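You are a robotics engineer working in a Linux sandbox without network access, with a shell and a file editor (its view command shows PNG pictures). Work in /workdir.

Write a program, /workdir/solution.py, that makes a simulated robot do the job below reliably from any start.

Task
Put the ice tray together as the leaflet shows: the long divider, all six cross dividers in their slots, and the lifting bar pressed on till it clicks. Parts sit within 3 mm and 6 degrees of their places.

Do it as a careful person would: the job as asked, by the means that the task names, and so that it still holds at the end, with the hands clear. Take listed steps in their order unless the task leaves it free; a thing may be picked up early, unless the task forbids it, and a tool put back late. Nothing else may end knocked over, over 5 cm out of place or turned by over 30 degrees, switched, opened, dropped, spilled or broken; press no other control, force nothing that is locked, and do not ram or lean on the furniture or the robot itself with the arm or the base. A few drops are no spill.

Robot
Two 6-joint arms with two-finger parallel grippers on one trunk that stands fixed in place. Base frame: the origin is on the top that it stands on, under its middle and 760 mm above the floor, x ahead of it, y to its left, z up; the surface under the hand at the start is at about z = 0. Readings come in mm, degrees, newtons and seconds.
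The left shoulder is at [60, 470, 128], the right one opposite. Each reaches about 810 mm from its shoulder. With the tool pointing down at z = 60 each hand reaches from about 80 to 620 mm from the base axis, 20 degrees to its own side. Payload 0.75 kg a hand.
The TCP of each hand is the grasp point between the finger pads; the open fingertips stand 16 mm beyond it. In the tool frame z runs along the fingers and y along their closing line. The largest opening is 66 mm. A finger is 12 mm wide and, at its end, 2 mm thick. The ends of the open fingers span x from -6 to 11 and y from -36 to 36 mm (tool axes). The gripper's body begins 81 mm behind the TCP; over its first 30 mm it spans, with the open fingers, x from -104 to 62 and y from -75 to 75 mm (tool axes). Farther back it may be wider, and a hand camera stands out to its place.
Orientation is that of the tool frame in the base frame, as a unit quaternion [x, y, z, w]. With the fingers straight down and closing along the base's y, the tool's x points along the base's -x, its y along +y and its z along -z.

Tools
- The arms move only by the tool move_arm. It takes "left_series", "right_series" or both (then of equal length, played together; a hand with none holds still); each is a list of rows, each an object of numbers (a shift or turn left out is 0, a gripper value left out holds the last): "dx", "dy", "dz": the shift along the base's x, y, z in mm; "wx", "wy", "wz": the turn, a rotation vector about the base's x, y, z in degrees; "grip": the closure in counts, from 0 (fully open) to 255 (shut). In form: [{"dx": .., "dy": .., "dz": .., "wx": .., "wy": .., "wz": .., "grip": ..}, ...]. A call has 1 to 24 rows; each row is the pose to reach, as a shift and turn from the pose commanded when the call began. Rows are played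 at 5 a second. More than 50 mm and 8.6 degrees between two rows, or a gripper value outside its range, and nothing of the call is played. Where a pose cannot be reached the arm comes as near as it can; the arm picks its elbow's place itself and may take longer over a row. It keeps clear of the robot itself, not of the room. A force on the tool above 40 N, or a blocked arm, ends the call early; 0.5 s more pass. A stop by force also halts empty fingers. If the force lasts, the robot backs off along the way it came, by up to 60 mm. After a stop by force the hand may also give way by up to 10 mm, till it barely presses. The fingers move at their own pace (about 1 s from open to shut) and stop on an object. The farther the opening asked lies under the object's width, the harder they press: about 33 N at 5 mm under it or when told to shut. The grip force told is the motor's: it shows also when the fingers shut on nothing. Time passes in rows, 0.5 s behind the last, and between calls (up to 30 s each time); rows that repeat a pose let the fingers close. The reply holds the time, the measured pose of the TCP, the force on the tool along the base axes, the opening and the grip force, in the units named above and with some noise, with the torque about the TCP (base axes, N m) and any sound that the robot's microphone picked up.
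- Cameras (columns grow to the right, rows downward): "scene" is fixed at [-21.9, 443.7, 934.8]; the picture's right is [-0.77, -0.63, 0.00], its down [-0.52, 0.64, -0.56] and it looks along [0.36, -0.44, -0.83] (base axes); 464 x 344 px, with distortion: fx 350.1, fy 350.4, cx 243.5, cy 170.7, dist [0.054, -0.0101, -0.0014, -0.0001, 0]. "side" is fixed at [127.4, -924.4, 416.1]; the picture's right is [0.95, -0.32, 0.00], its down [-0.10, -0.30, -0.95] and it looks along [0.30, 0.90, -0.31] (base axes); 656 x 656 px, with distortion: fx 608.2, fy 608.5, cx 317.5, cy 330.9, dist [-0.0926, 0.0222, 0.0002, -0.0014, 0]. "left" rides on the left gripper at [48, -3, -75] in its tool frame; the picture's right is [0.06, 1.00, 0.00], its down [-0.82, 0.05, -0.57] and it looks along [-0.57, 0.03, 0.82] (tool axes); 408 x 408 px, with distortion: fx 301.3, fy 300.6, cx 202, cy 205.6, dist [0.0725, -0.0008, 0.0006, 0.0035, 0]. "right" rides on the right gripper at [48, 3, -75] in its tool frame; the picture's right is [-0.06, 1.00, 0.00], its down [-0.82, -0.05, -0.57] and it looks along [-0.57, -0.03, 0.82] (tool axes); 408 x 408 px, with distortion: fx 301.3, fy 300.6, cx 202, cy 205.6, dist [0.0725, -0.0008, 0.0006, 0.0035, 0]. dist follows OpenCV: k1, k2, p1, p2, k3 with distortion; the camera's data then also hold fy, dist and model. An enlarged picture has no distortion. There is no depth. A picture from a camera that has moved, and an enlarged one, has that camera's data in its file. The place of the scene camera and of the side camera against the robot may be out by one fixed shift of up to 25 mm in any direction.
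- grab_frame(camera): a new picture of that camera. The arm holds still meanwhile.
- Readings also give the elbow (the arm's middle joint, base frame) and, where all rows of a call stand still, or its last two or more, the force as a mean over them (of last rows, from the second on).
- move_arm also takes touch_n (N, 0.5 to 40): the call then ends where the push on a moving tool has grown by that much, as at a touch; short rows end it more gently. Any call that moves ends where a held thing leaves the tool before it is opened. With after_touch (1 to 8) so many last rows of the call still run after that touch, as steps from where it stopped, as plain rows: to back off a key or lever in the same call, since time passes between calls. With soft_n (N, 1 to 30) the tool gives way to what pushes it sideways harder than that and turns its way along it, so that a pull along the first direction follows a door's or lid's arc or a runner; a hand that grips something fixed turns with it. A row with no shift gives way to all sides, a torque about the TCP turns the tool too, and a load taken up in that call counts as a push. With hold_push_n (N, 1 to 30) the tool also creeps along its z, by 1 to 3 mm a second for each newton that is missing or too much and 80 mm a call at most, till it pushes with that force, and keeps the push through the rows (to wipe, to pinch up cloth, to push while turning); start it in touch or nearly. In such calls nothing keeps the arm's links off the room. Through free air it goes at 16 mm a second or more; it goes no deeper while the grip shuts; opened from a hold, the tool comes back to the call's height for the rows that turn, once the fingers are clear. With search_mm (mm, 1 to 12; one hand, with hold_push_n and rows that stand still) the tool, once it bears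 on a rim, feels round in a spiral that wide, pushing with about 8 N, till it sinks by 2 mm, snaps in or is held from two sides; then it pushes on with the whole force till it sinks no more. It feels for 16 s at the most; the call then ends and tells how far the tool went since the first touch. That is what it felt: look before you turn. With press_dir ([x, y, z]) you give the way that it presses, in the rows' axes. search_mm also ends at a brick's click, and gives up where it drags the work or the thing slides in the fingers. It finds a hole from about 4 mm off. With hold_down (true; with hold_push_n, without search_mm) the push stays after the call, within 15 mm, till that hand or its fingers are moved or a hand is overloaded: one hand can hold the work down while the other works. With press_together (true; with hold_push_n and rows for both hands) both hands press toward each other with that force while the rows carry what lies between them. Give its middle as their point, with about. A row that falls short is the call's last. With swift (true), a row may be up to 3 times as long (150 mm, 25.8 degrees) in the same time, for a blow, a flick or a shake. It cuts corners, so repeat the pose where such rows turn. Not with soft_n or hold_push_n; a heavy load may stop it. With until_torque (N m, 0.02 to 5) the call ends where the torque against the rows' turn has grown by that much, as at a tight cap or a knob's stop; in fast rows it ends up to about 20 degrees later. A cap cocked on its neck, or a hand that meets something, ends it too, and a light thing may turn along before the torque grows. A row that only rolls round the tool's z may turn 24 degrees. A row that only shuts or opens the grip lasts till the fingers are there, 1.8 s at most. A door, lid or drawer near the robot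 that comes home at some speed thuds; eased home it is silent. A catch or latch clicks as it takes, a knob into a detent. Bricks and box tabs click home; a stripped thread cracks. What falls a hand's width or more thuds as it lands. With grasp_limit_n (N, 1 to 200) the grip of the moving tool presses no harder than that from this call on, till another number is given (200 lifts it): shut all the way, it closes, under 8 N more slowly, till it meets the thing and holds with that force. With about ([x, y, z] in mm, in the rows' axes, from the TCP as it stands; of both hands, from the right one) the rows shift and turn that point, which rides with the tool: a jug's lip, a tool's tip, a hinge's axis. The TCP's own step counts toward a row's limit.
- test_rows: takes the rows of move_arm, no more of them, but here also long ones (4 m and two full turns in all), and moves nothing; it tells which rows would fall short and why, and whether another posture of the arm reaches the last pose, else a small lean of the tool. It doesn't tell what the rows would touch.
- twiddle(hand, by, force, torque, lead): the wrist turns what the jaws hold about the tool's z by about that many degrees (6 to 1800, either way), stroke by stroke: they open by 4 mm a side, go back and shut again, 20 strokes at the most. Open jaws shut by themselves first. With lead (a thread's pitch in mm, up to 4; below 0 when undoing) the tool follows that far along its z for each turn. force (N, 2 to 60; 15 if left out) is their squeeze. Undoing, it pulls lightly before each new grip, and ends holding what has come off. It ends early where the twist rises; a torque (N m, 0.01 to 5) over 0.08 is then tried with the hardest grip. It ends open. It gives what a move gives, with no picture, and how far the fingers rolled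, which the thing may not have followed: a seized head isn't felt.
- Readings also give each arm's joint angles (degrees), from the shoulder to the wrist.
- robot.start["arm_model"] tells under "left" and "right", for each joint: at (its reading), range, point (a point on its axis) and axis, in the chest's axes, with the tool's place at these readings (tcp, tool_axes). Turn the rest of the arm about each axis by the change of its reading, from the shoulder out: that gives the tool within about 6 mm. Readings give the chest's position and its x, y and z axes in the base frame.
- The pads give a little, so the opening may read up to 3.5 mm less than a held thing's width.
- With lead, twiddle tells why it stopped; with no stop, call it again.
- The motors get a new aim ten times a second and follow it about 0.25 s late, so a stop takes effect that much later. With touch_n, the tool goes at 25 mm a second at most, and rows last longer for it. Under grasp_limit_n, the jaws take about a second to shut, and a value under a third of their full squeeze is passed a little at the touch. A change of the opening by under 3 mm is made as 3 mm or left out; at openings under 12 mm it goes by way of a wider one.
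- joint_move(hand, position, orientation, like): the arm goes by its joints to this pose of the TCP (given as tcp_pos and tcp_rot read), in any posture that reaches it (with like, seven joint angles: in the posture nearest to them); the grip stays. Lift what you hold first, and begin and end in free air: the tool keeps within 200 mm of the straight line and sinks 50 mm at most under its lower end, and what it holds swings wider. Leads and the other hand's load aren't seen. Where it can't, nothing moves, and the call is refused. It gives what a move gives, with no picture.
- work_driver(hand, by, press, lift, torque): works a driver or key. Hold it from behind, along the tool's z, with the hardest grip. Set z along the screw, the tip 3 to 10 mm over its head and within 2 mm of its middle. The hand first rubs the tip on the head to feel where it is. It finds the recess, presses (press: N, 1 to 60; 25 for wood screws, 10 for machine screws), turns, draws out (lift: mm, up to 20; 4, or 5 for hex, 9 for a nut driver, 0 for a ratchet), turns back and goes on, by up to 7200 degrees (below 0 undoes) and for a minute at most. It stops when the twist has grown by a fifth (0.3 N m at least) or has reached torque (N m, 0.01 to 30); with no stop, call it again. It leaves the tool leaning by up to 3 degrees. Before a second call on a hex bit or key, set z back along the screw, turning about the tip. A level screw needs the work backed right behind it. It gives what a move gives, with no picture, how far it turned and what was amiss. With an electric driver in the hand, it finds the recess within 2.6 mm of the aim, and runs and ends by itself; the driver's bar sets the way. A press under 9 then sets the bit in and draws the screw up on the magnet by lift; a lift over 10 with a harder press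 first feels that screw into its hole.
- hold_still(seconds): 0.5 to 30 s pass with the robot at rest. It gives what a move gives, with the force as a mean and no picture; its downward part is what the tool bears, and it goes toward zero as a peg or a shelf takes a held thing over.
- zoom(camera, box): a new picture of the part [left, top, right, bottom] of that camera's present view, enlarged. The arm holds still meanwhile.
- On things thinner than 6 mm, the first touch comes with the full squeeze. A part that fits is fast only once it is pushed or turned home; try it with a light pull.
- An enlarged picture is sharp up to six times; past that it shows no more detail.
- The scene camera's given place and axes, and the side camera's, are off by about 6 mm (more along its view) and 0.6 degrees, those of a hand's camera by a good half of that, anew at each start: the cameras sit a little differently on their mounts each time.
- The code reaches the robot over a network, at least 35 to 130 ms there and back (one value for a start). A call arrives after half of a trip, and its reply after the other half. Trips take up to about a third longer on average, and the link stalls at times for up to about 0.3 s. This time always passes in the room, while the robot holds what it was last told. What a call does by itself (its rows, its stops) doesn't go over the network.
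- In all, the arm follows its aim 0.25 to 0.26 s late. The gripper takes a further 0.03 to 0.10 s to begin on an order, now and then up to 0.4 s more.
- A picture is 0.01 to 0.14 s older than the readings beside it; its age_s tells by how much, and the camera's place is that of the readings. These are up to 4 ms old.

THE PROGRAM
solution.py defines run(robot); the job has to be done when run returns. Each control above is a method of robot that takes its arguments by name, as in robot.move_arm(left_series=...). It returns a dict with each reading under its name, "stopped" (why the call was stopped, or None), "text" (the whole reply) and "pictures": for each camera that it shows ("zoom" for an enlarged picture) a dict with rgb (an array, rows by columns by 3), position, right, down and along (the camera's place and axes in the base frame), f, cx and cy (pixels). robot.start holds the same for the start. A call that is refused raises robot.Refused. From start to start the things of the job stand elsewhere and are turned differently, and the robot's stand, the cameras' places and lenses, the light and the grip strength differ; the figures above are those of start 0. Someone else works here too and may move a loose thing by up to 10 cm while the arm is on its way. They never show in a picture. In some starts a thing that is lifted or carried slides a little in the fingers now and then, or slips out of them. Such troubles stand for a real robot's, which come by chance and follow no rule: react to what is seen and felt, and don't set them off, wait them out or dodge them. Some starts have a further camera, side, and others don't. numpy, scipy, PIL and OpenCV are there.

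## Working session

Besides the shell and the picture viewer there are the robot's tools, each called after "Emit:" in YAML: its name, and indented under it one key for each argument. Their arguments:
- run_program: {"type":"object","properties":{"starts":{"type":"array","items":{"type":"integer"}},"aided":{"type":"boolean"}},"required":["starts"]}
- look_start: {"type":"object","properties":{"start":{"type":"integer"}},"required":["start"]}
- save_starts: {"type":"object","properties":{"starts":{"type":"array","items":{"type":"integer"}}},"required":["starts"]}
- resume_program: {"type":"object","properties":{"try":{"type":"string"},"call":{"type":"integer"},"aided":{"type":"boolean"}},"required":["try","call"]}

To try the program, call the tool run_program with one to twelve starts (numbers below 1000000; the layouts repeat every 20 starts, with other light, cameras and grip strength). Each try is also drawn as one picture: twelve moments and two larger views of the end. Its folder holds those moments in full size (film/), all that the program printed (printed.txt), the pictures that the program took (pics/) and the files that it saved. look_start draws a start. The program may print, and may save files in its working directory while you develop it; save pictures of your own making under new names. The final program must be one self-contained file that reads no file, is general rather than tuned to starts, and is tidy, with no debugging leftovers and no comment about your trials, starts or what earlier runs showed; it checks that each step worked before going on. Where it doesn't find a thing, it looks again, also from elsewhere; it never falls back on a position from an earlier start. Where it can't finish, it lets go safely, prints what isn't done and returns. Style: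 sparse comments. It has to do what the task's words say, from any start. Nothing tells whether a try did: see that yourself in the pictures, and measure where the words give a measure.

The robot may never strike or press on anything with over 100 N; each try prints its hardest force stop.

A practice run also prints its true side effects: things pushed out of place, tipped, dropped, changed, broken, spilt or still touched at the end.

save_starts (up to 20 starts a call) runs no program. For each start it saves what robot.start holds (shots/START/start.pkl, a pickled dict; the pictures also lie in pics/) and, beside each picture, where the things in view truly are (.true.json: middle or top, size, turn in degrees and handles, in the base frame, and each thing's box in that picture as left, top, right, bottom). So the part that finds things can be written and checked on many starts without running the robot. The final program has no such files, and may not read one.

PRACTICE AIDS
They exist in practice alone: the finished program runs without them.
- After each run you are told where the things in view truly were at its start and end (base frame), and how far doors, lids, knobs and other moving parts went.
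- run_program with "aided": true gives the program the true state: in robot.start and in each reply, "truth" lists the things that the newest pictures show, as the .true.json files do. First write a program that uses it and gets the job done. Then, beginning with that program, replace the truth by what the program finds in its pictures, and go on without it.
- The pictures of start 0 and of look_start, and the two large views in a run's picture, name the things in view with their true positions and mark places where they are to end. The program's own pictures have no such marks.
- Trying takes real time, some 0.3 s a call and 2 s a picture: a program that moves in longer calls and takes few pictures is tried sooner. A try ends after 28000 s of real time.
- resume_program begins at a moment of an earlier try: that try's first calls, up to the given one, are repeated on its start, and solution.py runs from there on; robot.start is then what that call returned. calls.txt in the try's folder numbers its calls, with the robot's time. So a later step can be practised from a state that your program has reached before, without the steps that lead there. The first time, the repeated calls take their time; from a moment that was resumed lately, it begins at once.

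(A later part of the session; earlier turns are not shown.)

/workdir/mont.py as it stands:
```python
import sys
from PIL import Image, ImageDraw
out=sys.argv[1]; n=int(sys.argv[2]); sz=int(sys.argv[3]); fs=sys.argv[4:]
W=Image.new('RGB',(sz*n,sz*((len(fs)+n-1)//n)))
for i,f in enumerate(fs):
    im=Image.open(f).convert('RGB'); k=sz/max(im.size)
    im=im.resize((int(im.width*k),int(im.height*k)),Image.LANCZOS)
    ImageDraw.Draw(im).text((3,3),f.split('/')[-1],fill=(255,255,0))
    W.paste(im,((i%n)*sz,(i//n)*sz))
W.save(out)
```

View /tmp/m.png

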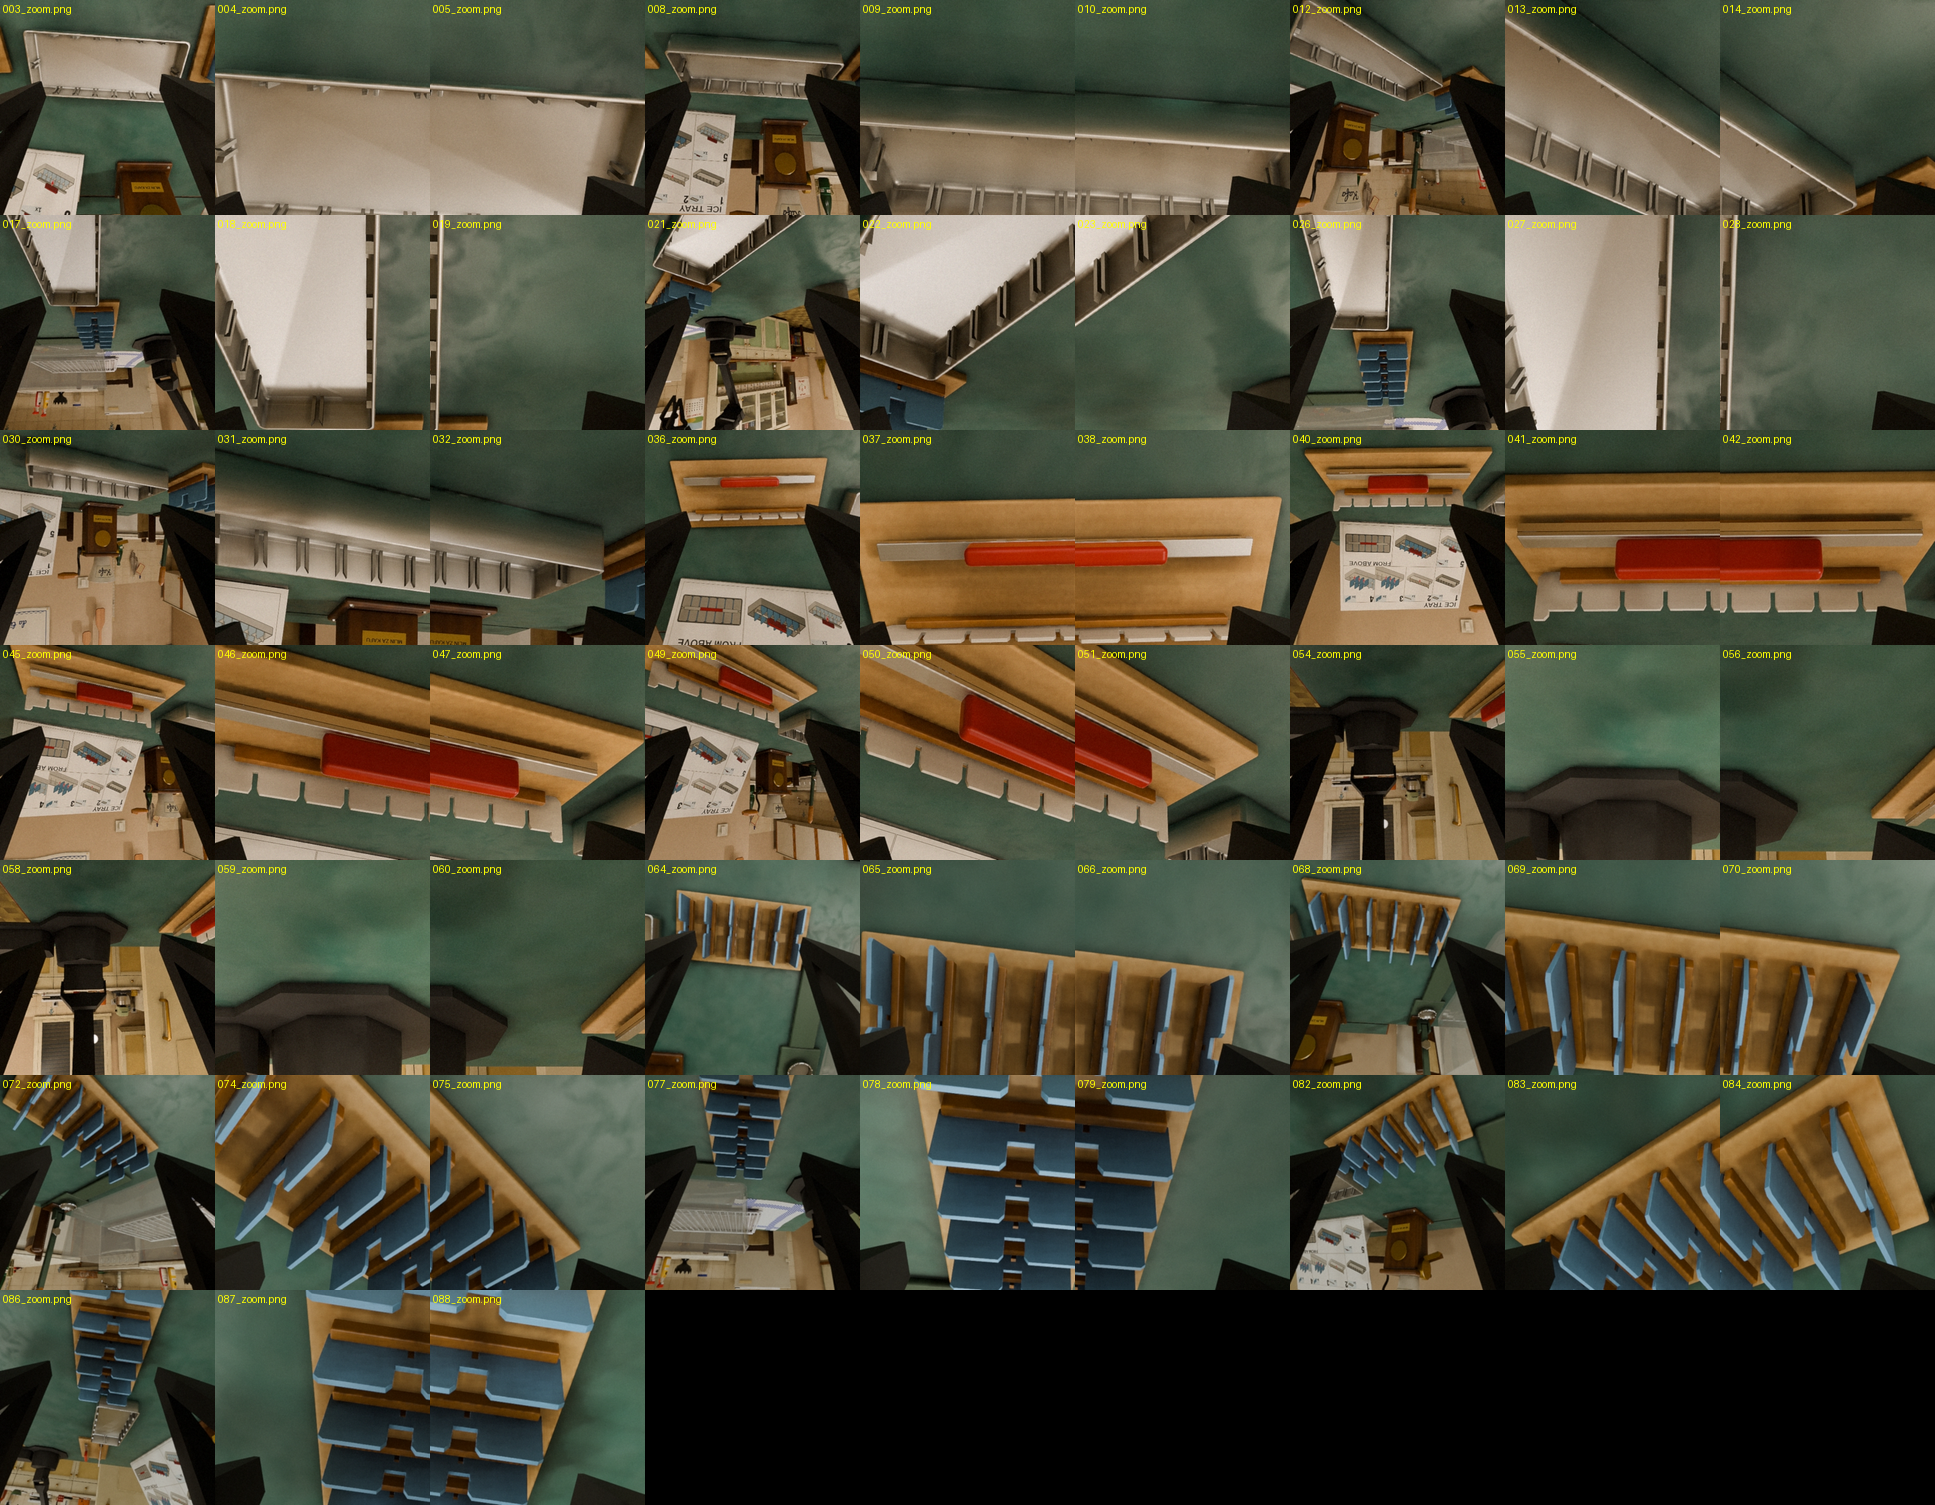

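```bash
cd /workdir; ls; ls src exp runs; cat src/a_geom.py src/b_shape.py src/shapes_dev.py
```

```text
big.py
dev.py
exp
lay.py
lay2.py
mont.py
pics
runs
shots
solution.py
src
start0
t1.py
exp:
base.py

runs:
002_start0
004_start1
004_start10
004_start11
004_start12
004_start13
004_start14
004_start16
004_start18
004_start19
004_start2
004_start3
004_start9
005_start0
006_start0
007_start0
008_start17
008_start2

src:
a_geom.py
b_shape.py
c_vision.py
shapes_dev.py
"""Assembles the ice tray: long divider, six cross dividers, lifting bar.

One hand carries a part while the other hand's camera watches. Edge models of
the parts are fitted to the pictures, and the carrying hand is steered by that.
Units: mm, degrees, newtons.
"""
import cv2
import numpy as np
from scipy.spatial.transform import Rotation

X, Y, Z = np.eye(3)
DOWN = np.diag([-1.0, 1.0, -1.0])
RAD = np.pi / 180


# ---------------------------------------------------------------- poses

def rot(vector):
    return cv2.Rodrigues(np.asarray(vector, float) * RAD)[0]


def rotvec(R):
    return Rotation.from_matrix(R).as_rotvec(degrees=True)


def pose(p=(0, 0, 0), R=None):
    T = np.eye(4)
    T[:3, 3] = p
    if R is not None:
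        T[:3, :3] = R
    return T


def inv(T):
    return pose(-T[:3, :3].T @ T[:3, 3], T[:3, :3].T)


def twist(v):
    return pose(v[:3], rot(v[3:]))


def untwist(T):
    return np.r_[T[:3, 3], rotvec(T[:3, :3])]


def apply(T, points):
    return np.asarray(points, float) @ T[:3, :3].T + T[:3, 3]


def flat(x, y, yaw, z=0.0):
    return pose((x, y, z), rot(Z * yaw))


def heading(v):
    return np.degrees(np.arctan2(v[1], v[0]))


def wrap(angle, period=360.0):
    return (angle + period / 2) % period - period / 2


def unit(v):
    return v / np.maximum(np.linalg.norm(v, axis=-1, keepdims=True), 1e-9)


norm = np.linalg.norm


# ---------------------------------------------------------------- shapes

class Shape:
    """Edges to look for, convex solids that hide them, and points on the faces."""

    def __init__(self):
        self.edges, self.solids, self.skin = [], [], []

    def edge(self, a, b, colour, radius=0.0, out=(0, 0, 0), cone=-1.0):
        """A rounded edge shows as an outline only where that faces within cone of out."""
        for side in (1, -1) if radius else (0,):
            self.edges.append(np.r_[a, b, radius * side, out, cone, colour])

    def slab(self, x0, x1, low, high, y0, y1, T):
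        """A solid between x0 and x1 under the line high and over the line low."""
        planes = [(-1, 0, 0, x0), (1, 0, 0, -x1), (0, -1, 0, y0), (0, 1, 0, -y1)]
        for (z0, z1), sign in ((low, -1), (high, 1)):
            slope = (z1 - z0) / (x1 - x0)
            planes.append(sign * np.array([-slope, 0, 1, slope * x0 - z0]) / np.hypot(slope, 1))
        self.solids.append(np.array(planes, float) @ inv(T))

    def box(self, low, high, T=np.eye(4)):
        self.slab(low[0], high[0], (low[2],) * 2, (high[2],) * 2, low[1], high[1], T)

    def prism(self, outline, y0, y1, colour, T=np.eye(4), faces=(0, 1), skin=0.0):
        """An outline in x and z, drawn out along y."""
        P = np.array(outline, float)
        sides = list(zip(P, np.roll(P, -1, 0)))
        for a, b in sides:
            for y in np.array([y0, y1])[list(faces)]:
                self.edge(apply(T, (a[0], y, a[1])), apply(T, (b[0], y, b[1])), colour)
            self.edge(apply(T, (a[0], y0, a[1])), apply(T, (a[0], y1, a[1])), colour)
        cuts = np.unique(P[:, 0].round(4))
        for x0, x1 in zip(cuts, cuts[1:]):
            lines = sorted((tuple(a[1] + (b[1] - a[1]) * (np.array([x0, x1]) - a[0]) / (b[0] - a[0]))
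                            for a, b in sides if min(a[0], b[0]) < (x0 + x1) / 2 < max(a[0], b[0])), key=sum)
            for low, high in zip(lines[::2], lines[1::2]):
                self.slab(x0, x1, low, high, y0, y1, T)
        if skin:
            ring = P.astype(np.float32)
            for x in np.arange(P[:, 0].min() + 2, P[:, 0].max(), skin):
                for z in np.arange(P[:, 1].min() + 2, P[:, 1].max(), skin):
                    if cv2.pointPolygonTest(ring, (x, z), True) > 1.4:
                        self.skin += [np.r_[apply(T, (x, y, z)), colour] for y in (y0, y1)]

    def rounded_box(self, low, high, r, colour, T=np.eye(4)):
        corner = np.array([low, high], float) + [[r], [-r]]
        for axis in range(3):
            j, k = (axis + 1) % 3, (axis + 2) % 3
            for m in (0, 1):
                for n in (0, 1):
                    ends, out = corner.copy(), np.zeros(3)
                    ends[:, j], ends[:, k] = corner[m, j], corner[n, k]
                    out[j], out[k] = 2 * m - 1, 2 * n - 1
                    self.edge(*apply(T, ends), colour, r, T[:3, :3] @ unit(out), 0.7)
        self.box(corner[0] - 0.65 * r, corner[1] + 0.65 * r, T)

    def done(self, spacing=1.5):
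        self.edges, self.solids = np.array(self.edges), np.array(self.solids, np.float32)
        self.skin = np.array(self.skin).reshape(-1, 4)
        length = norm(self.edges[:, 3:6] - self.edges[:, :3], axis=1)
        counts = np.maximum((length / spacing).round().astype(int), 1)
        self.owner = np.repeat(np.arange(len(counts)), counts)
        self.along = np.concatenate([(np.arange(n) + 0.5) / n for n in counts])
        self.span = (length / counts)[self.owner]
        return self


def mirrored(half):
    return half + [(-x, z) for x, z in half[::-1]]


PALE, BLUE, RED, WOOD = range(4)
TRAY=dict(a=122.,b=50.,zr=35.,r=1.,ab=119.,bb=47.,rb=3.,rc=5.,pitch=32.,gap=1.9,rib=4.9,top=33.,low=28.,floor=3.,ya=44.,xa=116.,yw=48.5,xw=120.5)
def tray_shape(a,b,zr,r,ab,bb,rb,rc,pitch,gap,rib,top,low,floor,ya,xa,yw,xw):
    s=Shape()
    for turn,(l,w,lb,wb,front,wall,slots) in ((t,v) for t,v in zip((0,90,180,270),[(a,b,ab,bb,ya,yw,(np.arange(6)-2.5)*pitch),(b,a,bb,ab,xa,xw,[0])]*2)):
        T=flat(0,0,turn)
        s.edge(*apply(T,[(-l+rc,w,zr),(l-rc,w,zr)]),PALE,r,Z,-0.1)
        s.edge(*apply(T,[(-lb+rc,wb,rb),(lb-rc,wb,rb)]),PALE,rb,T[:3,:3]@unit(Y-Z),0.7)
        s.box((-l,w-0.7*r,0),(l,w+0.7*r,zr+0.7*r),T)
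        for x in slots:
            for k in (1,-1):
                s.prism([(x+k*gap,floor),(x+k*rib,floor),(x+k*rib,top),(x+k*gap,low)],front,wall,PALE,T,faces=(0,))
                s.edge(*apply(T,[(x+k*rib,wall,top),(x+k*gap,wall,low)]),PALE)
    s.box((-a,-b,0),(a,b,floor))
    return s.done()
LONG=dict(l=119.5,h=42.,top=32.,ear=109.,ec=3.,ez=4.,bc=4.,bz=4.,pitch=32.,slot=1.8,flare=4.5,fz=5.,deep=16.,t=1.5)
def long_shape(l,h,top,ear,ec,ez,bc,bz,pitch,slot,flare,fz,deep,t):
    half=[(l-bc,0),(l,bz),(l,h),(ear+ec,h),(ear,h-ez),(ear,top)]
    for x in np.array([2.5,1.5,.5])*pitch:
        half+=[(x+flare,top),(x+slot,top-fz),(x+slot,deep),(x-slot,deep),(x-slot,top-fz),(x-flare,top)]
    s=Shape(); s.prism(mirrored(half),-t,t,PALE,skin=6); return s.done()
CROSS=dict(l=47.5,h=48.,tc=3.,tz=3.,bc=4.,bz=4.,n=7.,nf=10.5,nz=5.,nb=27.,slot=1.8,flare=4.5,fz=5.,deep=17.,t=1.5)
def cross_shape(l,h,tc,tz,bc,bz,n,nf,nz,nb,slot,flare,fz,deep,t):
    half=[(slot,deep),(slot,fz),(flare,0),(l-bc,0),(l,bz),(l,h-tz),(l-tc,h),(nf,h),(n,h-nz),(n,nb)]
    s=Shape(); s.prism(mirrored(half),-t,t,BLUE,skin=5); return s.done()
BAR=dict(l=108.,w=6.,top=12.,rt=1.,web=8.,slot=1.6,flare=4.5,fz=4.,wl=6.,hl=40.,hw=6.,h=36.,r=3.,hb=12.)
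def bar_shape(l,w,top,rt,web,slot,flare,fz,wl,hl,hw,h,r,hb):
    s=Shape(); T=flat(0,0,90)
    s.rounded_box((-l,-w,web),(l,w,top),rt,PALE)
    for k in (1,-1):
        s.prism([(k*slot,web),(k*slot,fz),(k*flare,0),(k*wl,0),(k*wl,web)],-l,l,PALE,T)
    s.rounded_box((-hl,-hw,hb),(hl,hw,h),r,RED)
    for x in np.arange(-35,36,5.):
        s.skin+=[(x,y,z,RED) for y in (-hw,hw) for z in (17,22,27,32)]+[(x,y,h,RED) for y in (-2,2)]
    return s.done()
RACK=dict(l=120.,w=60.,h=10.,r=1.5,pitch=38.,rl=42.,r0=2.,r1=8.,rh=22.,rr=1.)
def rack_shape(l,w,h,r,pitch,rl,r0,r1,rh,rr):
    s=Shape(); s.rounded_box((-l,-w,0),(l,w,h),r,WOOD)
    for x in (np.arange(6)-2.5)*pitch:
        s.rounded_box((x+r0,-rl,h),(x+r1,rl,rh),rr,WOOD); s.rounded_box((x-r1,-rl,h),(x-r0,rl,rh),rr,WOOD)
    return s.done(2.5)
BOARD=dict(l=130.,w=60.,h=10.,r=1.5,y=30.,rl=90.,r0=2.,r1=8.,rh=22.,rr=1.,fl=70.,ft=1.4,fh=22.)
def board_shape(l,w,h,r,y,rl,r0,r1,rh,rr,fl,ft,fh):
    s=Shape(); s.rounded_box((-l,-w,0),(l,w,h),r,WOOD)
    s.rounded_box((-rl,y+r0,h),(rl,y+r1,rh),rr,WOOD); s.rounded_box((-rl,y-r1,h),(rl,y-r0,rh),rr,WOOD)
    s.rounded_box((-fl,-y-ft,h),(fl,-y+ft,fh),0.3,WOOD)
    return s.done(2.5)
```

```bash
cd /workdir; cat src/c_vision.py; cat dev.py; cat t1.py; cat exp/base.py
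```

```text
# ---------------------------------------------------------------- pictures

class Node:
    """A frame that rides on its parent and may carry a shape."""

    def __init__(self, T, parent=None, shape=None):
        self.T, self.parent, self.shape = np.array(T), parent, shape

    def world(self):
        return self.T if self.parent is None else self.parent.world() @ self.T

    def rides_on(self, node):
        return self is node or (self.parent is not None and self.parent.rides_on(node))

    def attach(self, parent):
        T = self.world()
        self.parent, self.T = parent, T if parent is None else inv(parent.world()) @ T


def ramp(x, a, b):
    return np.clip((x - a) / (b - a), 0, 1)


def sample(image, uv):
    """Bilinear look-up at an array of pixel positions with shape (n, m, 2)."""
    uv = uv.astype(np.float32)
    return cv2.remap(image, uv[..., 0], uv[..., 1], cv2.INTER_LINEAR, borderMode=cv2.BORDER_REPLICATE)


def camera_pose(picture):
    axes = np.array([picture[k] for k in ("right", "down", "along")], float).T
    u, _, vt = np.linalg.svd(axes)
    return pose(picture["position"], u @ vt)


class View:
    """An undistorted picture with its colour classes and edge maps."""
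    BINS = 12

    def __init__(self, picture, camera):
        self.camera, self.rgb = camera, np.asarray(picture["rgb"])
        self.f, self.centre = picture["f"], np.array([picture["cx"], picture["cy"]]) - 0.5
        self.size = np.array(self.rgb.shape[1::-1])
        image = self.rgb.astype(np.float32)
        self.log = np.log(cv2.GaussianBlur(image, (0, 0), 0.7) + 15)
        r, g, b = cv2.split(np.log(cv2.GaussianBlur(image, (0, 0), 1.0) + 8))
        blue = ramp(b - r, 0.22, 0.36) * ramp(b - g, 0.03, 0.12)
        red = ramp(r - g, 0.3, 0.45) * ramp((r - g) - 1.3 * (g - b), 0.0, 0.2)
        wood = ramp(r - g, 0.12, 0.22) * ramp(g - b, 0.27, 0.4) * (1 - red)
        self.green = ramp(g - r, 0.0, 0.08) * (1 - blue)
        self.dark = 1 - ramp(np.maximum(np.maximum(r, g), b), 3.8, 4.2)
        pale = (1 - self.green) * (1 - blue) * (1 - red) * (1 - 0.8 * wood) * (1 - self.dark)
        self.colours = [pale, blue, red, wood]
        self.near = [cv2.dilate(c, np.ones((5, 5), np.uint8)) for c in self.colours]
        self.free = np.ones(self.rgb.shape[:2], bool)
        self._distances = {}

    def project(self, points):
        P = apply(inv(self.camera.world()), points)
        return P[..., :2] / np.maximum(P[..., 2:], 1.0) * self.f + self.centre, P[..., 2]

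    def rays(self, uv):
        d = (np.atleast_2d(uv) - self.centre) / self.f
        return np.c_[d, np.ones(len(d))] @ self.camera.world()[:3, :3].T

    def on_plane(self, uv, z):
        c, d = self.camera.world()[:3, 3], self.rays(uv)
        return c + d * ((z - c[2]) / np.minimum(d[:, 2], -1e-3))[:, None]

    def shows(self, uv, depth, margin=3):
        inside = np.all((uv >= margin) & (uv < self.size - 1 - margin), axis=-1) & (depth > 15)
        ij = np.where(inside[..., None], uv, 0).round().astype(int)
        return inside & self.free[ij[..., 1], ij[..., 0]]

    def distances(self, colour):
        """Per direction, the distance to the nearest edge that borders on this colour."""
        if colour not in self._distances:
            smooth = cv2.GaussianBlur(self.log, (0, 0), 0.7)
            gx, gy = cv2.Sobel(smooth, -1, 1, 0) / 8, cv2.Sobel(smooth, -1, 0, 1) / 8
            xx, xy, yy = (gx * gx).sum(2), (gx * gy).sum(2), (gy * gy).sum(2)
            angle, size = 0.5 * np.arctan2(2 * xy, xx - yy), np.sqrt(xx + yy)
            grid = np.dstack(np.meshgrid(np.arange(self.size[0]), np.arange(self.size[1])))
            step = np.dstack([np.cos(angle), np.sin(angle)])
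            ridge = (size >= sample(size, grid + step)) & (size >= sample(size, grid - step))
            ridge &= (size > max(0.035, 3 * np.median(size))) & (self.near[colour] > 0.4) & self.free
            maps = []
            for k in range(self.BINS):
                own = ridge & (np.abs(wrap(angle - k * np.pi / self.BINS, np.pi)) < 0.27)
                maps.append(np.minimum(cv2.distanceTransform((~own).astype(np.uint8), cv2.DIST_L2, 3), 99))
            self._distances[colour] = np.array(maps)
        return self._distances[colour]


def hidden(eye, points, bodies):
    """Which points lie behind a solid of these bodies."""
    result = np.zeros(len(points), bool)
    for body in bodies:
        back, planes = inv(body.world()), body.shape.solids
        c, P = apply(back, eye).astype(np.float32), apply(back, points).astype(np.float32)
        start = planes[..., :3] @ c + planes[..., 3] + 0.08
        rate = ((P - c) @ planes[..., :3].reshape(-1, 3).T).reshape(len(P), -1, 6)
        t = -start / np.where(np.abs(rate) < 1e-6, np.float32(1e-6), rate)
        enter = np.maximum(np.where(rate < 0, t, 0).max(2), 0)
        leave = np.minimum(np.where(rate >= 0, t, 1).min(2), 1)
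        result |= (enter < leave).any(1)
    return result


class Sight:
    """The edge and face points of one body that one view should show."""

    def __init__(self, view, body, scene, count=300):
        self.view, self.body = view, body
        shape, T = body.shape, body.world()
        eye = view.camera.world()[:3, 3]
        self.index = np.arange(len(shape.owner))
        P, tangent, outline = self.outline(shape)
        uv, depth = view.project(apply(T, P))
        step = norm(view.project(apply(T, P + 0.1 * tangent))[0] - uv, axis=1) * 10
        keep = np.flatnonzero(view.shows(uv, depth) & outline & (step * shape.span > 0.7)
                              & (step * depth > 0.25 * view.f))
        keep = keep[::max(1, len(keep) // (3 * count))]
        blockers = list({id(b): b for b in [body] + list(scene)}.values())
        if len(keep):
            keep = keep[~hidden(eye, apply(T, P[keep]), blockers)]
        if len(keep) > count:
            keep = keep[np.linspace(0, len(keep) - 1, count).astype(int)]
        self.index, self.P, self.tangent = keep, P[keep], tangent[keep]
        self.colour = shape.edges[shape.owner[keep], 11].astype(int)
        skin = shape.skin[view.shows(*view.project(apply(T, shape.skin[:, :3])))]
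        self.skin = skin[~hidden(eye, apply(T, skin[:, :3]), blockers)] if len(skin) else skin

    def outline(self, shape):
        edges = shape.edges[self.body.shape.owner[self.index]]
        eye = apply(inv(self.body.world()), self.view.camera.world()[:3, 3])
        tangent = unit(edges[:, 3:6] - edges[:, :3])
        P = edges[:, :3] + (edges[:, 3:6] - edges[:, :3]) * self.body.shape.along[self.index, None]
        side = unit(np.cross(tangent, P - eye)) * np.sign(edges[:, 6:7])
        return P + side * np.abs(edges[:, 6:7]), tangent, (side * edges[:, 7:10]).sum(1) >= edges[:, 10]

    def pixels(self):
        T = self.body.world()
        uv = self.view.project(apply(T, self.P))[0]
        d = unit(self.view.project(apply(T, self.P + 0.1 * self.tangent))[0] - uv)
        return uv, np.c_[-d[:, 1], d[:, 0]]

    def jacobian(self, nodes, P):
        """Pixel shift of body points per mm and degree of each node's own axes."""
        view, C = self.view, self.view.camera.world()
        W = apply(self.body.world(), P)
        Q = apply(inv(C), W)
        D = np.zeros((len(W), 2, 3))
        D[:, 0, 0] = D[:, 1, 1] = 1
        D[:, :, 2] = -Q[:, :2] / Q[:, 2:]
        D = D * (view.f / Q[:, 2])[:, None, None] @ C[:3, :3].T
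        J = np.zeros((len(W), 2, 6 * len(nodes)))
        for k, node in enumerate(nodes):
            sign = int(self.body.rides_on(node)) - int(view.camera.rides_on(node))
            if sign:
                T = node.world()
                J[:, :, 6 * k:6 * k + 3] = sign * D @ T[:3, :3]
                J[:, :, 6 * k + 3:6 * k + 6] = sign * RAD * np.cross((W - T[:3, 3])[:, None], D) @ T[:3, :3]
        return J

    def peaks(self, reach):
        """Offsets and weights of the picture's edges along each point's normal."""
        uv, normal = self.pixels()
        offsets = np.arange(-reach - 1, reach + 1.1, 0.5)
        line = uv[:, None] + offsets[None, :, None] * normal[:, None]
        side = np.c_[normal[:, 1], -normal[:, 0]][:, None] * 1.2
        profile = sum(sample(self.view.log, line + k * side) for k in (-1, 0, 1)) / 3
        size = norm(profile[:, 2:] - profile[:, :-2], axis=2)
        a, b, c = size[:, :-2], size[:, 1:-1], size[:, 2:]
        at = offsets[2:-2] + 0.25 * (a - c) / np.minimum(a - 2 * b + c, -1e-9)
        weight = np.where((b >= a) & (b > c) & (b > 0.02), b * b / (b * b + 0.07 ** 2), 0)
        line = line[:, 2:-2]
        for colour in np.unique(self.colour):
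            own = self.colour == colour
            weight[own] *= 0.1 + 0.9 * sample(self.view.near[colour], line[own])
        return np.clip(at, -reach - 1, reach + 1), weight * self.view.shows(line, np.array(99), 1)

    def support(self):
        """The share of the expected edges that the picture bears out."""
        if len(self.P) < 8:
            return 0.0
        at, weight = self.peaks(2)
        return float(((np.abs(at) < 1.2) & (weight > 0.25)).any(1).mean())

    def filled(self):
        """The share of the expected faces that has the body's colour."""
        if len(self.skin) < 4:
            return None
        uv = self.view.project(apply(self.body.world(), self.skin[:, :3]))[0]
        return float(np.mean([sample(self.view.colours[int(c)], p[None, None])[0, 0]
                              for p, c in zip(uv, self.skin[:, 3])]))


class Fit:
    """Moves the free nodes till the bodies' edges lie on those of the pictures.

    pairs: (view, body); free: {node: standard deviations along and about its own axes}.
    """

    def __init__(self, pairs, free, scene=()):
        self.pairs, self.scene, self.nodes = pairs, scene, list(free)
        self.sigma = np.maximum(np.concatenate([np.asarray(free[n], float) for n in self.nodes]), 1e-3)
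        self.prior = [n.T.copy() for n in self.nodes]
        self.covariance = np.diag(self.sigma ** 2)

    def sights(self, count):
        found = [Sight(view, body, self.scene, count) for view, body in self.pairs]
        return [s for s in found if len(s.P) >= 4]

    def offset(self):
        return np.concatenate([untwist(inv(T) @ n.T) for T, n in zip(self.prior, self.nodes)])

    def shift(self, step):
        for k, node in enumerate(self.nodes):
            node.T = node.T @ twist(step[6 * k:6 * k + 6])

    def search(self, rounds=8, draws=1200, seed=0):
        """Narrows a cloud of guesses down on the best match, from far off."""
        random = np.random.default_rng(seed)
        spread = np.diag((1.2 * self.sigma) ** 2)
        for turn in range(rounds):
            if turn % 3 == 0:
                sights = self.sights(max(60, 260 // len(self.pairs)))
            if not sights:
                break
            steps = random.standard_normal((draws, len(self.sigma))) @ np.linalg.cholesky(spread).T
            steps[0] = 0
            score, total, widths = np.zeros(draws), 0, []
            for s in sights:
                uv, normal = s.pixels()
                moves = (steps @ s.jacobian(self.nodes, s.P).reshape(2 * len(uv), -1).T).reshape(draws, -1, 2)
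                width = np.clip(0.4 * np.median((moves * normal).sum(2).std(0)), 1.2, 12)
                widths.append(width)
                ij = np.clip(uv + moves + 0.5, 0, s.view.size - 1).astype(int)
                bins = (np.arctan2(normal[:, 1], normal[:, 0]) / np.pi * View.BINS).round().astype(int) % View.BINS
                for colour in np.unique(s.colour):
                    own = s.colour == colour
                    d = s.view.distances(colour)[bins[own], ij[:, own, 1], ij[:, own, 0]]
                    score += (1 / (1 + (d / width) ** 2)).sum(1)
                total += len(uv)
                for colour in np.unique(s.skin[:, 3]):
                    P = s.skin[s.skin[:, 3] == colour, :3]
                    P = P[::1 + len(P) // 60]
                    moves = (steps @ s.jacobian(self.nodes, P).reshape(2 * len(P), -1).T).reshape(draws, -1, 2)
                    at = s.view.project(apply(s.body.world(), P))[0] + moves
                    score += sample(s.view.colours[int(colour)], at).mean(1) * 0.5 * len(uv)
            score = score / total - 0.004 * (((self.offset() + steps) / self.sigma) ** 2).sum(1)
            best = steps[np.argsort(-score)[:draws // 30]]
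            weights = np.linspace(1, 0.1, len(best)) ** 2
            mean = np.average(best, 0, weights)
            spread = 1.3 * np.cov(best.T, aweights=weights) + 0.08 * spread
            self.shift(mean)
            if max(widths) < 1.3:
                break
        return self

    def refine(self, widths=(3, 2, 2, 1.3, 1, 0.8, 0.7, 0.7)):
        for turn, width in enumerate(widths):
            if turn % 4 == 0:
                sights = self.sights(300)
            H, g = np.diag(self.sigma ** -2), -self.offset() / self.sigma ** 2
            for s in sights:
                at, weight = s.peaks(int(2.5 * width + 1))
                weight = weight * np.exp(-0.5 * (at / width) ** 2)
                total = weight.sum(1)
                residual = (weight * at).sum(1) / np.maximum(total, 1e-9)
                # neighbouring points share their errors, so many count for less than their number
                w = total / (total + 0.25) * min(1.0, 60 / len(total)) / (0.5 * width) ** 2
                J = (s.jacobian(self.nodes, s.P) * s.pixels()[1][:, :, None]).sum(1)
                H, g = H + J.T @ (J * w[:, None]), g + J.T @ (w * residual)
            self.covariance = np.linalg.inv(H)
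            self.shift(self.covariance @ g)
        return self

    def deviation(self, node):
        k = 6 * self.nodes.index(node)
        return np.sqrt(np.diag(self.covariance)[k:k + 6])


import json,glob,time
for _f in ('a_geom','b_shape','shapes_dev','c_vision'): exec(compile(open(f'/workdir/src/{_f}.py').read(),_f,'exec'))
np.set_printoptions(precision=2,suppress=True,linewidth=200)
def loadpic(f):
    p=json.load(open(f[:-4]+'.json')); im=cv2.imread(f)[...,::-1].copy()
    if p.get('dist') is not None and np.any(p['dist']):
        K=np.array([[p['f'],0,p['cx']-.5],[0,p['fy'],p['cy']-.5],[0,0,1]]); K2=K.copy(); K2[1,1]=p['f']
        im=cv2.undistort(im,K,np.array(p['dist'],float),None,K2)
    p['rgb']=im; return p
def draw(view,bodies,scene=(),k=2,gamma=0.7):
    im=(255*(view.rgb[...,::-1]/255.)**gamma).astype(np.uint8)
    im=cv2.resize(im,None,fx=k,fy=k,interpolation=cv2.INTER_CUBIC)
    for b in bodies:
        s=Sight(view,b,scene,900)
        if len(s.P)<1: continue
        uv,_=s.pixels(); at,w=s.peaks(2); ok=((np.abs(at)<1.2)&(w>.25)).any(1)
        for p,o in zip(uv,ok): cv2.circle(im,tuple(((p+.5)*k-.5).round().astype(int)),1 if k>2 else 0,(0,255,0) if o else (255,0,255),-1)
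    return im
def grid(ims,n,f='/tmp/m.png'):
    h=max(i.shape[0] for i in ims); w=max(i.shape[1] for i in ims)
    W=np.zeros((h*((len(ims)+n-1)//n),w*n,3),np.uint8)
    for i,im in enumerate(ims): W[(i//n)*h:(i//n)*h+im.shape[0],(i%n)*w:(i%n)*w+im.shape[1]]=im
    cv2.imwrite(f,W)
def handview(f,cam=None):
    p=loadpic(f)
    if cam is None:
        C=camera_pose(p); tool=Node(C@pose((0,0,89))); cam=Node(pose((0,0,-89)),tool)
    v=View(p,cam)
    dark=cv2.morphologyEx((v.rgb.max(2)<42).astype(np.uint8),cv2.MORPH_OPEN,np.ones((9,9),np.uint8))
    v.free=cv2.dilate(dark,np.ones((9,9),np.uint8))==0
    return v
exec(open('dev.py').read())
d='runs/006_start0/pics/'
tray=Node(flat(314,22,-86),None,tray_shape(**TRAY))
ims=[]
for f in [d+'002_right.png',d+'007_right.png',d+'012_right.png','runs/007_start0/pics/003_zoom.png']:
    v=handview(f); t=time.process_time()
    F=Fit([(v,tray)],{v.camera.parent:[6,6,6,3,3,3]}).search(); t1=time.process_time(); F.refine()
    print(F.offset(),F.deviation(v.camera.parent),Sight(v,tray,[]).support(),t1-t,time.process_time()-t1)
    ims.append(draw(v,[tray]))
grid(ims,2)
import numpy as np, pickle
from scipy.spatial.transform import Rotation as Rot
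np.set_printoptions(precision=2,suppress=True,linewidth=200)
DOWN=np.diag([-1.,1,-1])
def Rz(a): return Rot.from_euler('z',a,degrees=True).as_matrix()
def Rv(v): return Rot.from_rotvec(v,degrees=True).as_matrix()
def rv(R): return Rot.from_matrix(R).as_rotvec(degrees=True)
class A:
    def __init__(s,robot,side):
        s.r=robot; s.side=side; s.upd(robot.start); s.cp=s.p.copy(); s.cR=s.R.copy()
    def upd(s,r):
        s.last=r
        s.p=np.array(r[s.side+'_tcp_pos']); s.R=Rot.from_quat(r[s.side+'_tcp_rot']).as_matrix()
        s.q=np.array(r[s.side+'_joint angles']); s.F=np.array(r[s.side+'_contact_force']); s.M=np.array(r[s.side+'_moment']); s.gap=r[s.side+'_finger_gap']
    def go(s,p=None,R=None,step=40,hold=0,grip=None,**kw):
        p=s.cp if p is None else np.array(p,float); R=s.cR if R is None else R
        d=p-s.cp; w=rv(R@s.cR.T)
        n=max(1,int(np.ceil(max(np.linalg.norm(d)/step,np.linalg.norm(w)/8))))
        if n+hold>24:
            s.go(s.cp+d/2,Rv(w/2)@s.cR,step); return s.go(p,R,step,hold,grip,**kw)
        rows=[dict(zip(['dx','dy','dz','wx','wy','wz'],map(float,np.r_[d,w]*min(1,(i+1)/n)))) for i in range(n+hold)]
        if grip is not None:
            for x in rows: x['grip']=grip
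        r=s.r.move_arm(**{s.side+'_series':rows},**kw); s.upd(r); s.cp=p.copy(); s.cR=R.copy()
        if r['stopped']: print('STOPPED',r['stopped'])
        return r
    def rows(s,rows,**kw):
        r=s.r.move_arm(**{s.side+'_series':[dict(zip(['dx','dy','dz','wx','wy','wz'],map(float,x))) for x in rows]},**kw); s.upd(r)
        x=np.r_[rows[-1],np.zeros(6)][:6]; s.cp=s.cp+x[:3]; s.cR=Rv(x[3:])@s.cR
        return r
    def show(s,t=''):
        print(t,'cmd',s.cp,'err',s.p-s.cp,'rot',rv(s.R@s.cR.T),'F',s.F,'M',s.M,'q',s.q[[0,1,3,4,5,6]],'gap',s.gap)
CAM={'left':np.array([48,-3,-75.]),'right':np.array([48,3,-75.])}
def look(a,target,dist,az,el_from_vert,off=20):
    # camera at dist from target, viewing direction azimuth az, el_from_vert degrees from straight down; target 'off' degrees above the picture's middle
    t=np.radians(el_from_vert); d=np.array([np.sin(t)*np.cos(np.radians(az)),np.sin(t)*np.sin(np.radians(az)),-np.cos(t)])
    R=Rz(az)@Rv([0,-(el_from_vert+off-35),0])@DOWN
    c=np.array(target)-dist*d
    a.go(c-R@CAM[a.side],R,hold=2)
def proj(p,X):
    d=np.array(X)-p['position']
    return np.array([d@p['right'],d@p['down']])/(d@p['along'])*p['f']+[p['cx'],p['cy']]
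def zoom_at(robot,cam,p,X,half):
    u=proj(p,X); H,W=p['rgb'].shape[:2]
    u=np.clip(u,half,[W-half,H-half])
    return robot.zoom(camera=cam,box=[int(u[0]-half),int(u[1]-half),int(u[0]+half),int(u[1]+half)])
```

```bash
cd /workdir; cat solution.py | tail -40; ls runs/008_start17/pics/*.png | wc -l; python mont.py /tmp/m.png 6 300 $(ls runs/008_start17/pics/*zoom.png | head -21)
```

```text
    def rows(s,rows,**kw):
        r=s.r.move_arm(**{s.side+'_series':[dict(zip(['dx','dy','dz','wx','wy','wz'],map(float,x))) for x in rows]},**kw); s.upd(r)
        x=np.r_[rows[-1],np.zeros(6)][:6]; s.cp=s.cp+x[:3]; s.cR=Rv(x[3:])@s.cR
        return r
    def show(s,t=''):
        print(t,'cmd',s.cp,'err',s.p-s.cp,'rot',rv(s.R@s.cR.T),'F',s.F,'M',s.M,'q',s.q[[0,1,3,4,5,6]],'gap',s.gap)
CAM={'left':np.array([48,-3,-75.]),'right':np.array([48,3,-75.])}
def look(a,target,dist,az,el_from_vert,off=20):
    # camera at dist from target, viewing direction azimuth az, el_from_vert degrees from straight down; target 'off' degrees above the picture's middle
    t=np.radians(el_from_vert); d=np.array([np.sin(t)*np.cos(np.radians(az)),np.sin(t)*np.sin(np.radians(az)),-np.cos(t)])
    R=Rz(az)@Rv([0,-(el_from_vert+off-35),0])@DOWN
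    c=np.array(target)-dist*d
    a.go(c-R@CAM[a.side],R,hold=2)
def proj(p,X):
    d=np.array(X)-p['position']
    return np.array([d@p['right'],d@p['down']])/(d@p['along'])*p['f']+[p['cx'],p['cy']]
def zoom_at(robot,cam,p,X,half):
    u=proj(p,X); H,W=p['rgb'].shape[:2]
    u=np.clip(u,half,[W-half,H-half])
    return robot.zoom(camera=cam,box=[int(u[0]-half),int(u[1]-half),int(u[0]+half),int(u[1]+half)])
def run(robot):
    a=A(robot,'right'); b=A(robot,'left')
    tr={t['name']:np.array(t['centre']) for t in robot.start['truth']}
    def shot(a,tag,*boxes):
        robot.zoom(camera=a.side,box=[0,0,408,408])
        for x in boxes: robot.zoom(camera=a.side,box=x)
        print(tag,a.side,1+len(boxes))
    two=([60,0,230,170],[180,0,350,170])
    T=tr['ice tray']
    b.go([250,400,300],DOWN)
    for az,el,d in ((0,0,300),(0,35,270),(40,40,280),(90,35,280),(130,45,300),(90,10,260),(20,60,300)):
        look(a,T,d,az,el,14); shot(a,'tray',*two)
    L=tr['drying board']+[0,0,15]
    a.go([250,-200,250],DOWN)
    for az,el,d in ((0,0,300),(0,45,260),(30,50,280),(80,45,300),(-40,50,280),(-90,30,260)):
        look(a,L,d,az,el,14); shot(a,'board',*two)
    a.go([250,-400,300],DOWN)
    L=tr['divider rack']+[0,0,15]
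    for az,el,d in ((0,0,280),(0,35,280),(40,45,280),(90,45,280),(-40,45,280),(-90,40,260)):
        look(b,L,d,az,el,14); shot(b,'rack',*two)
61
```

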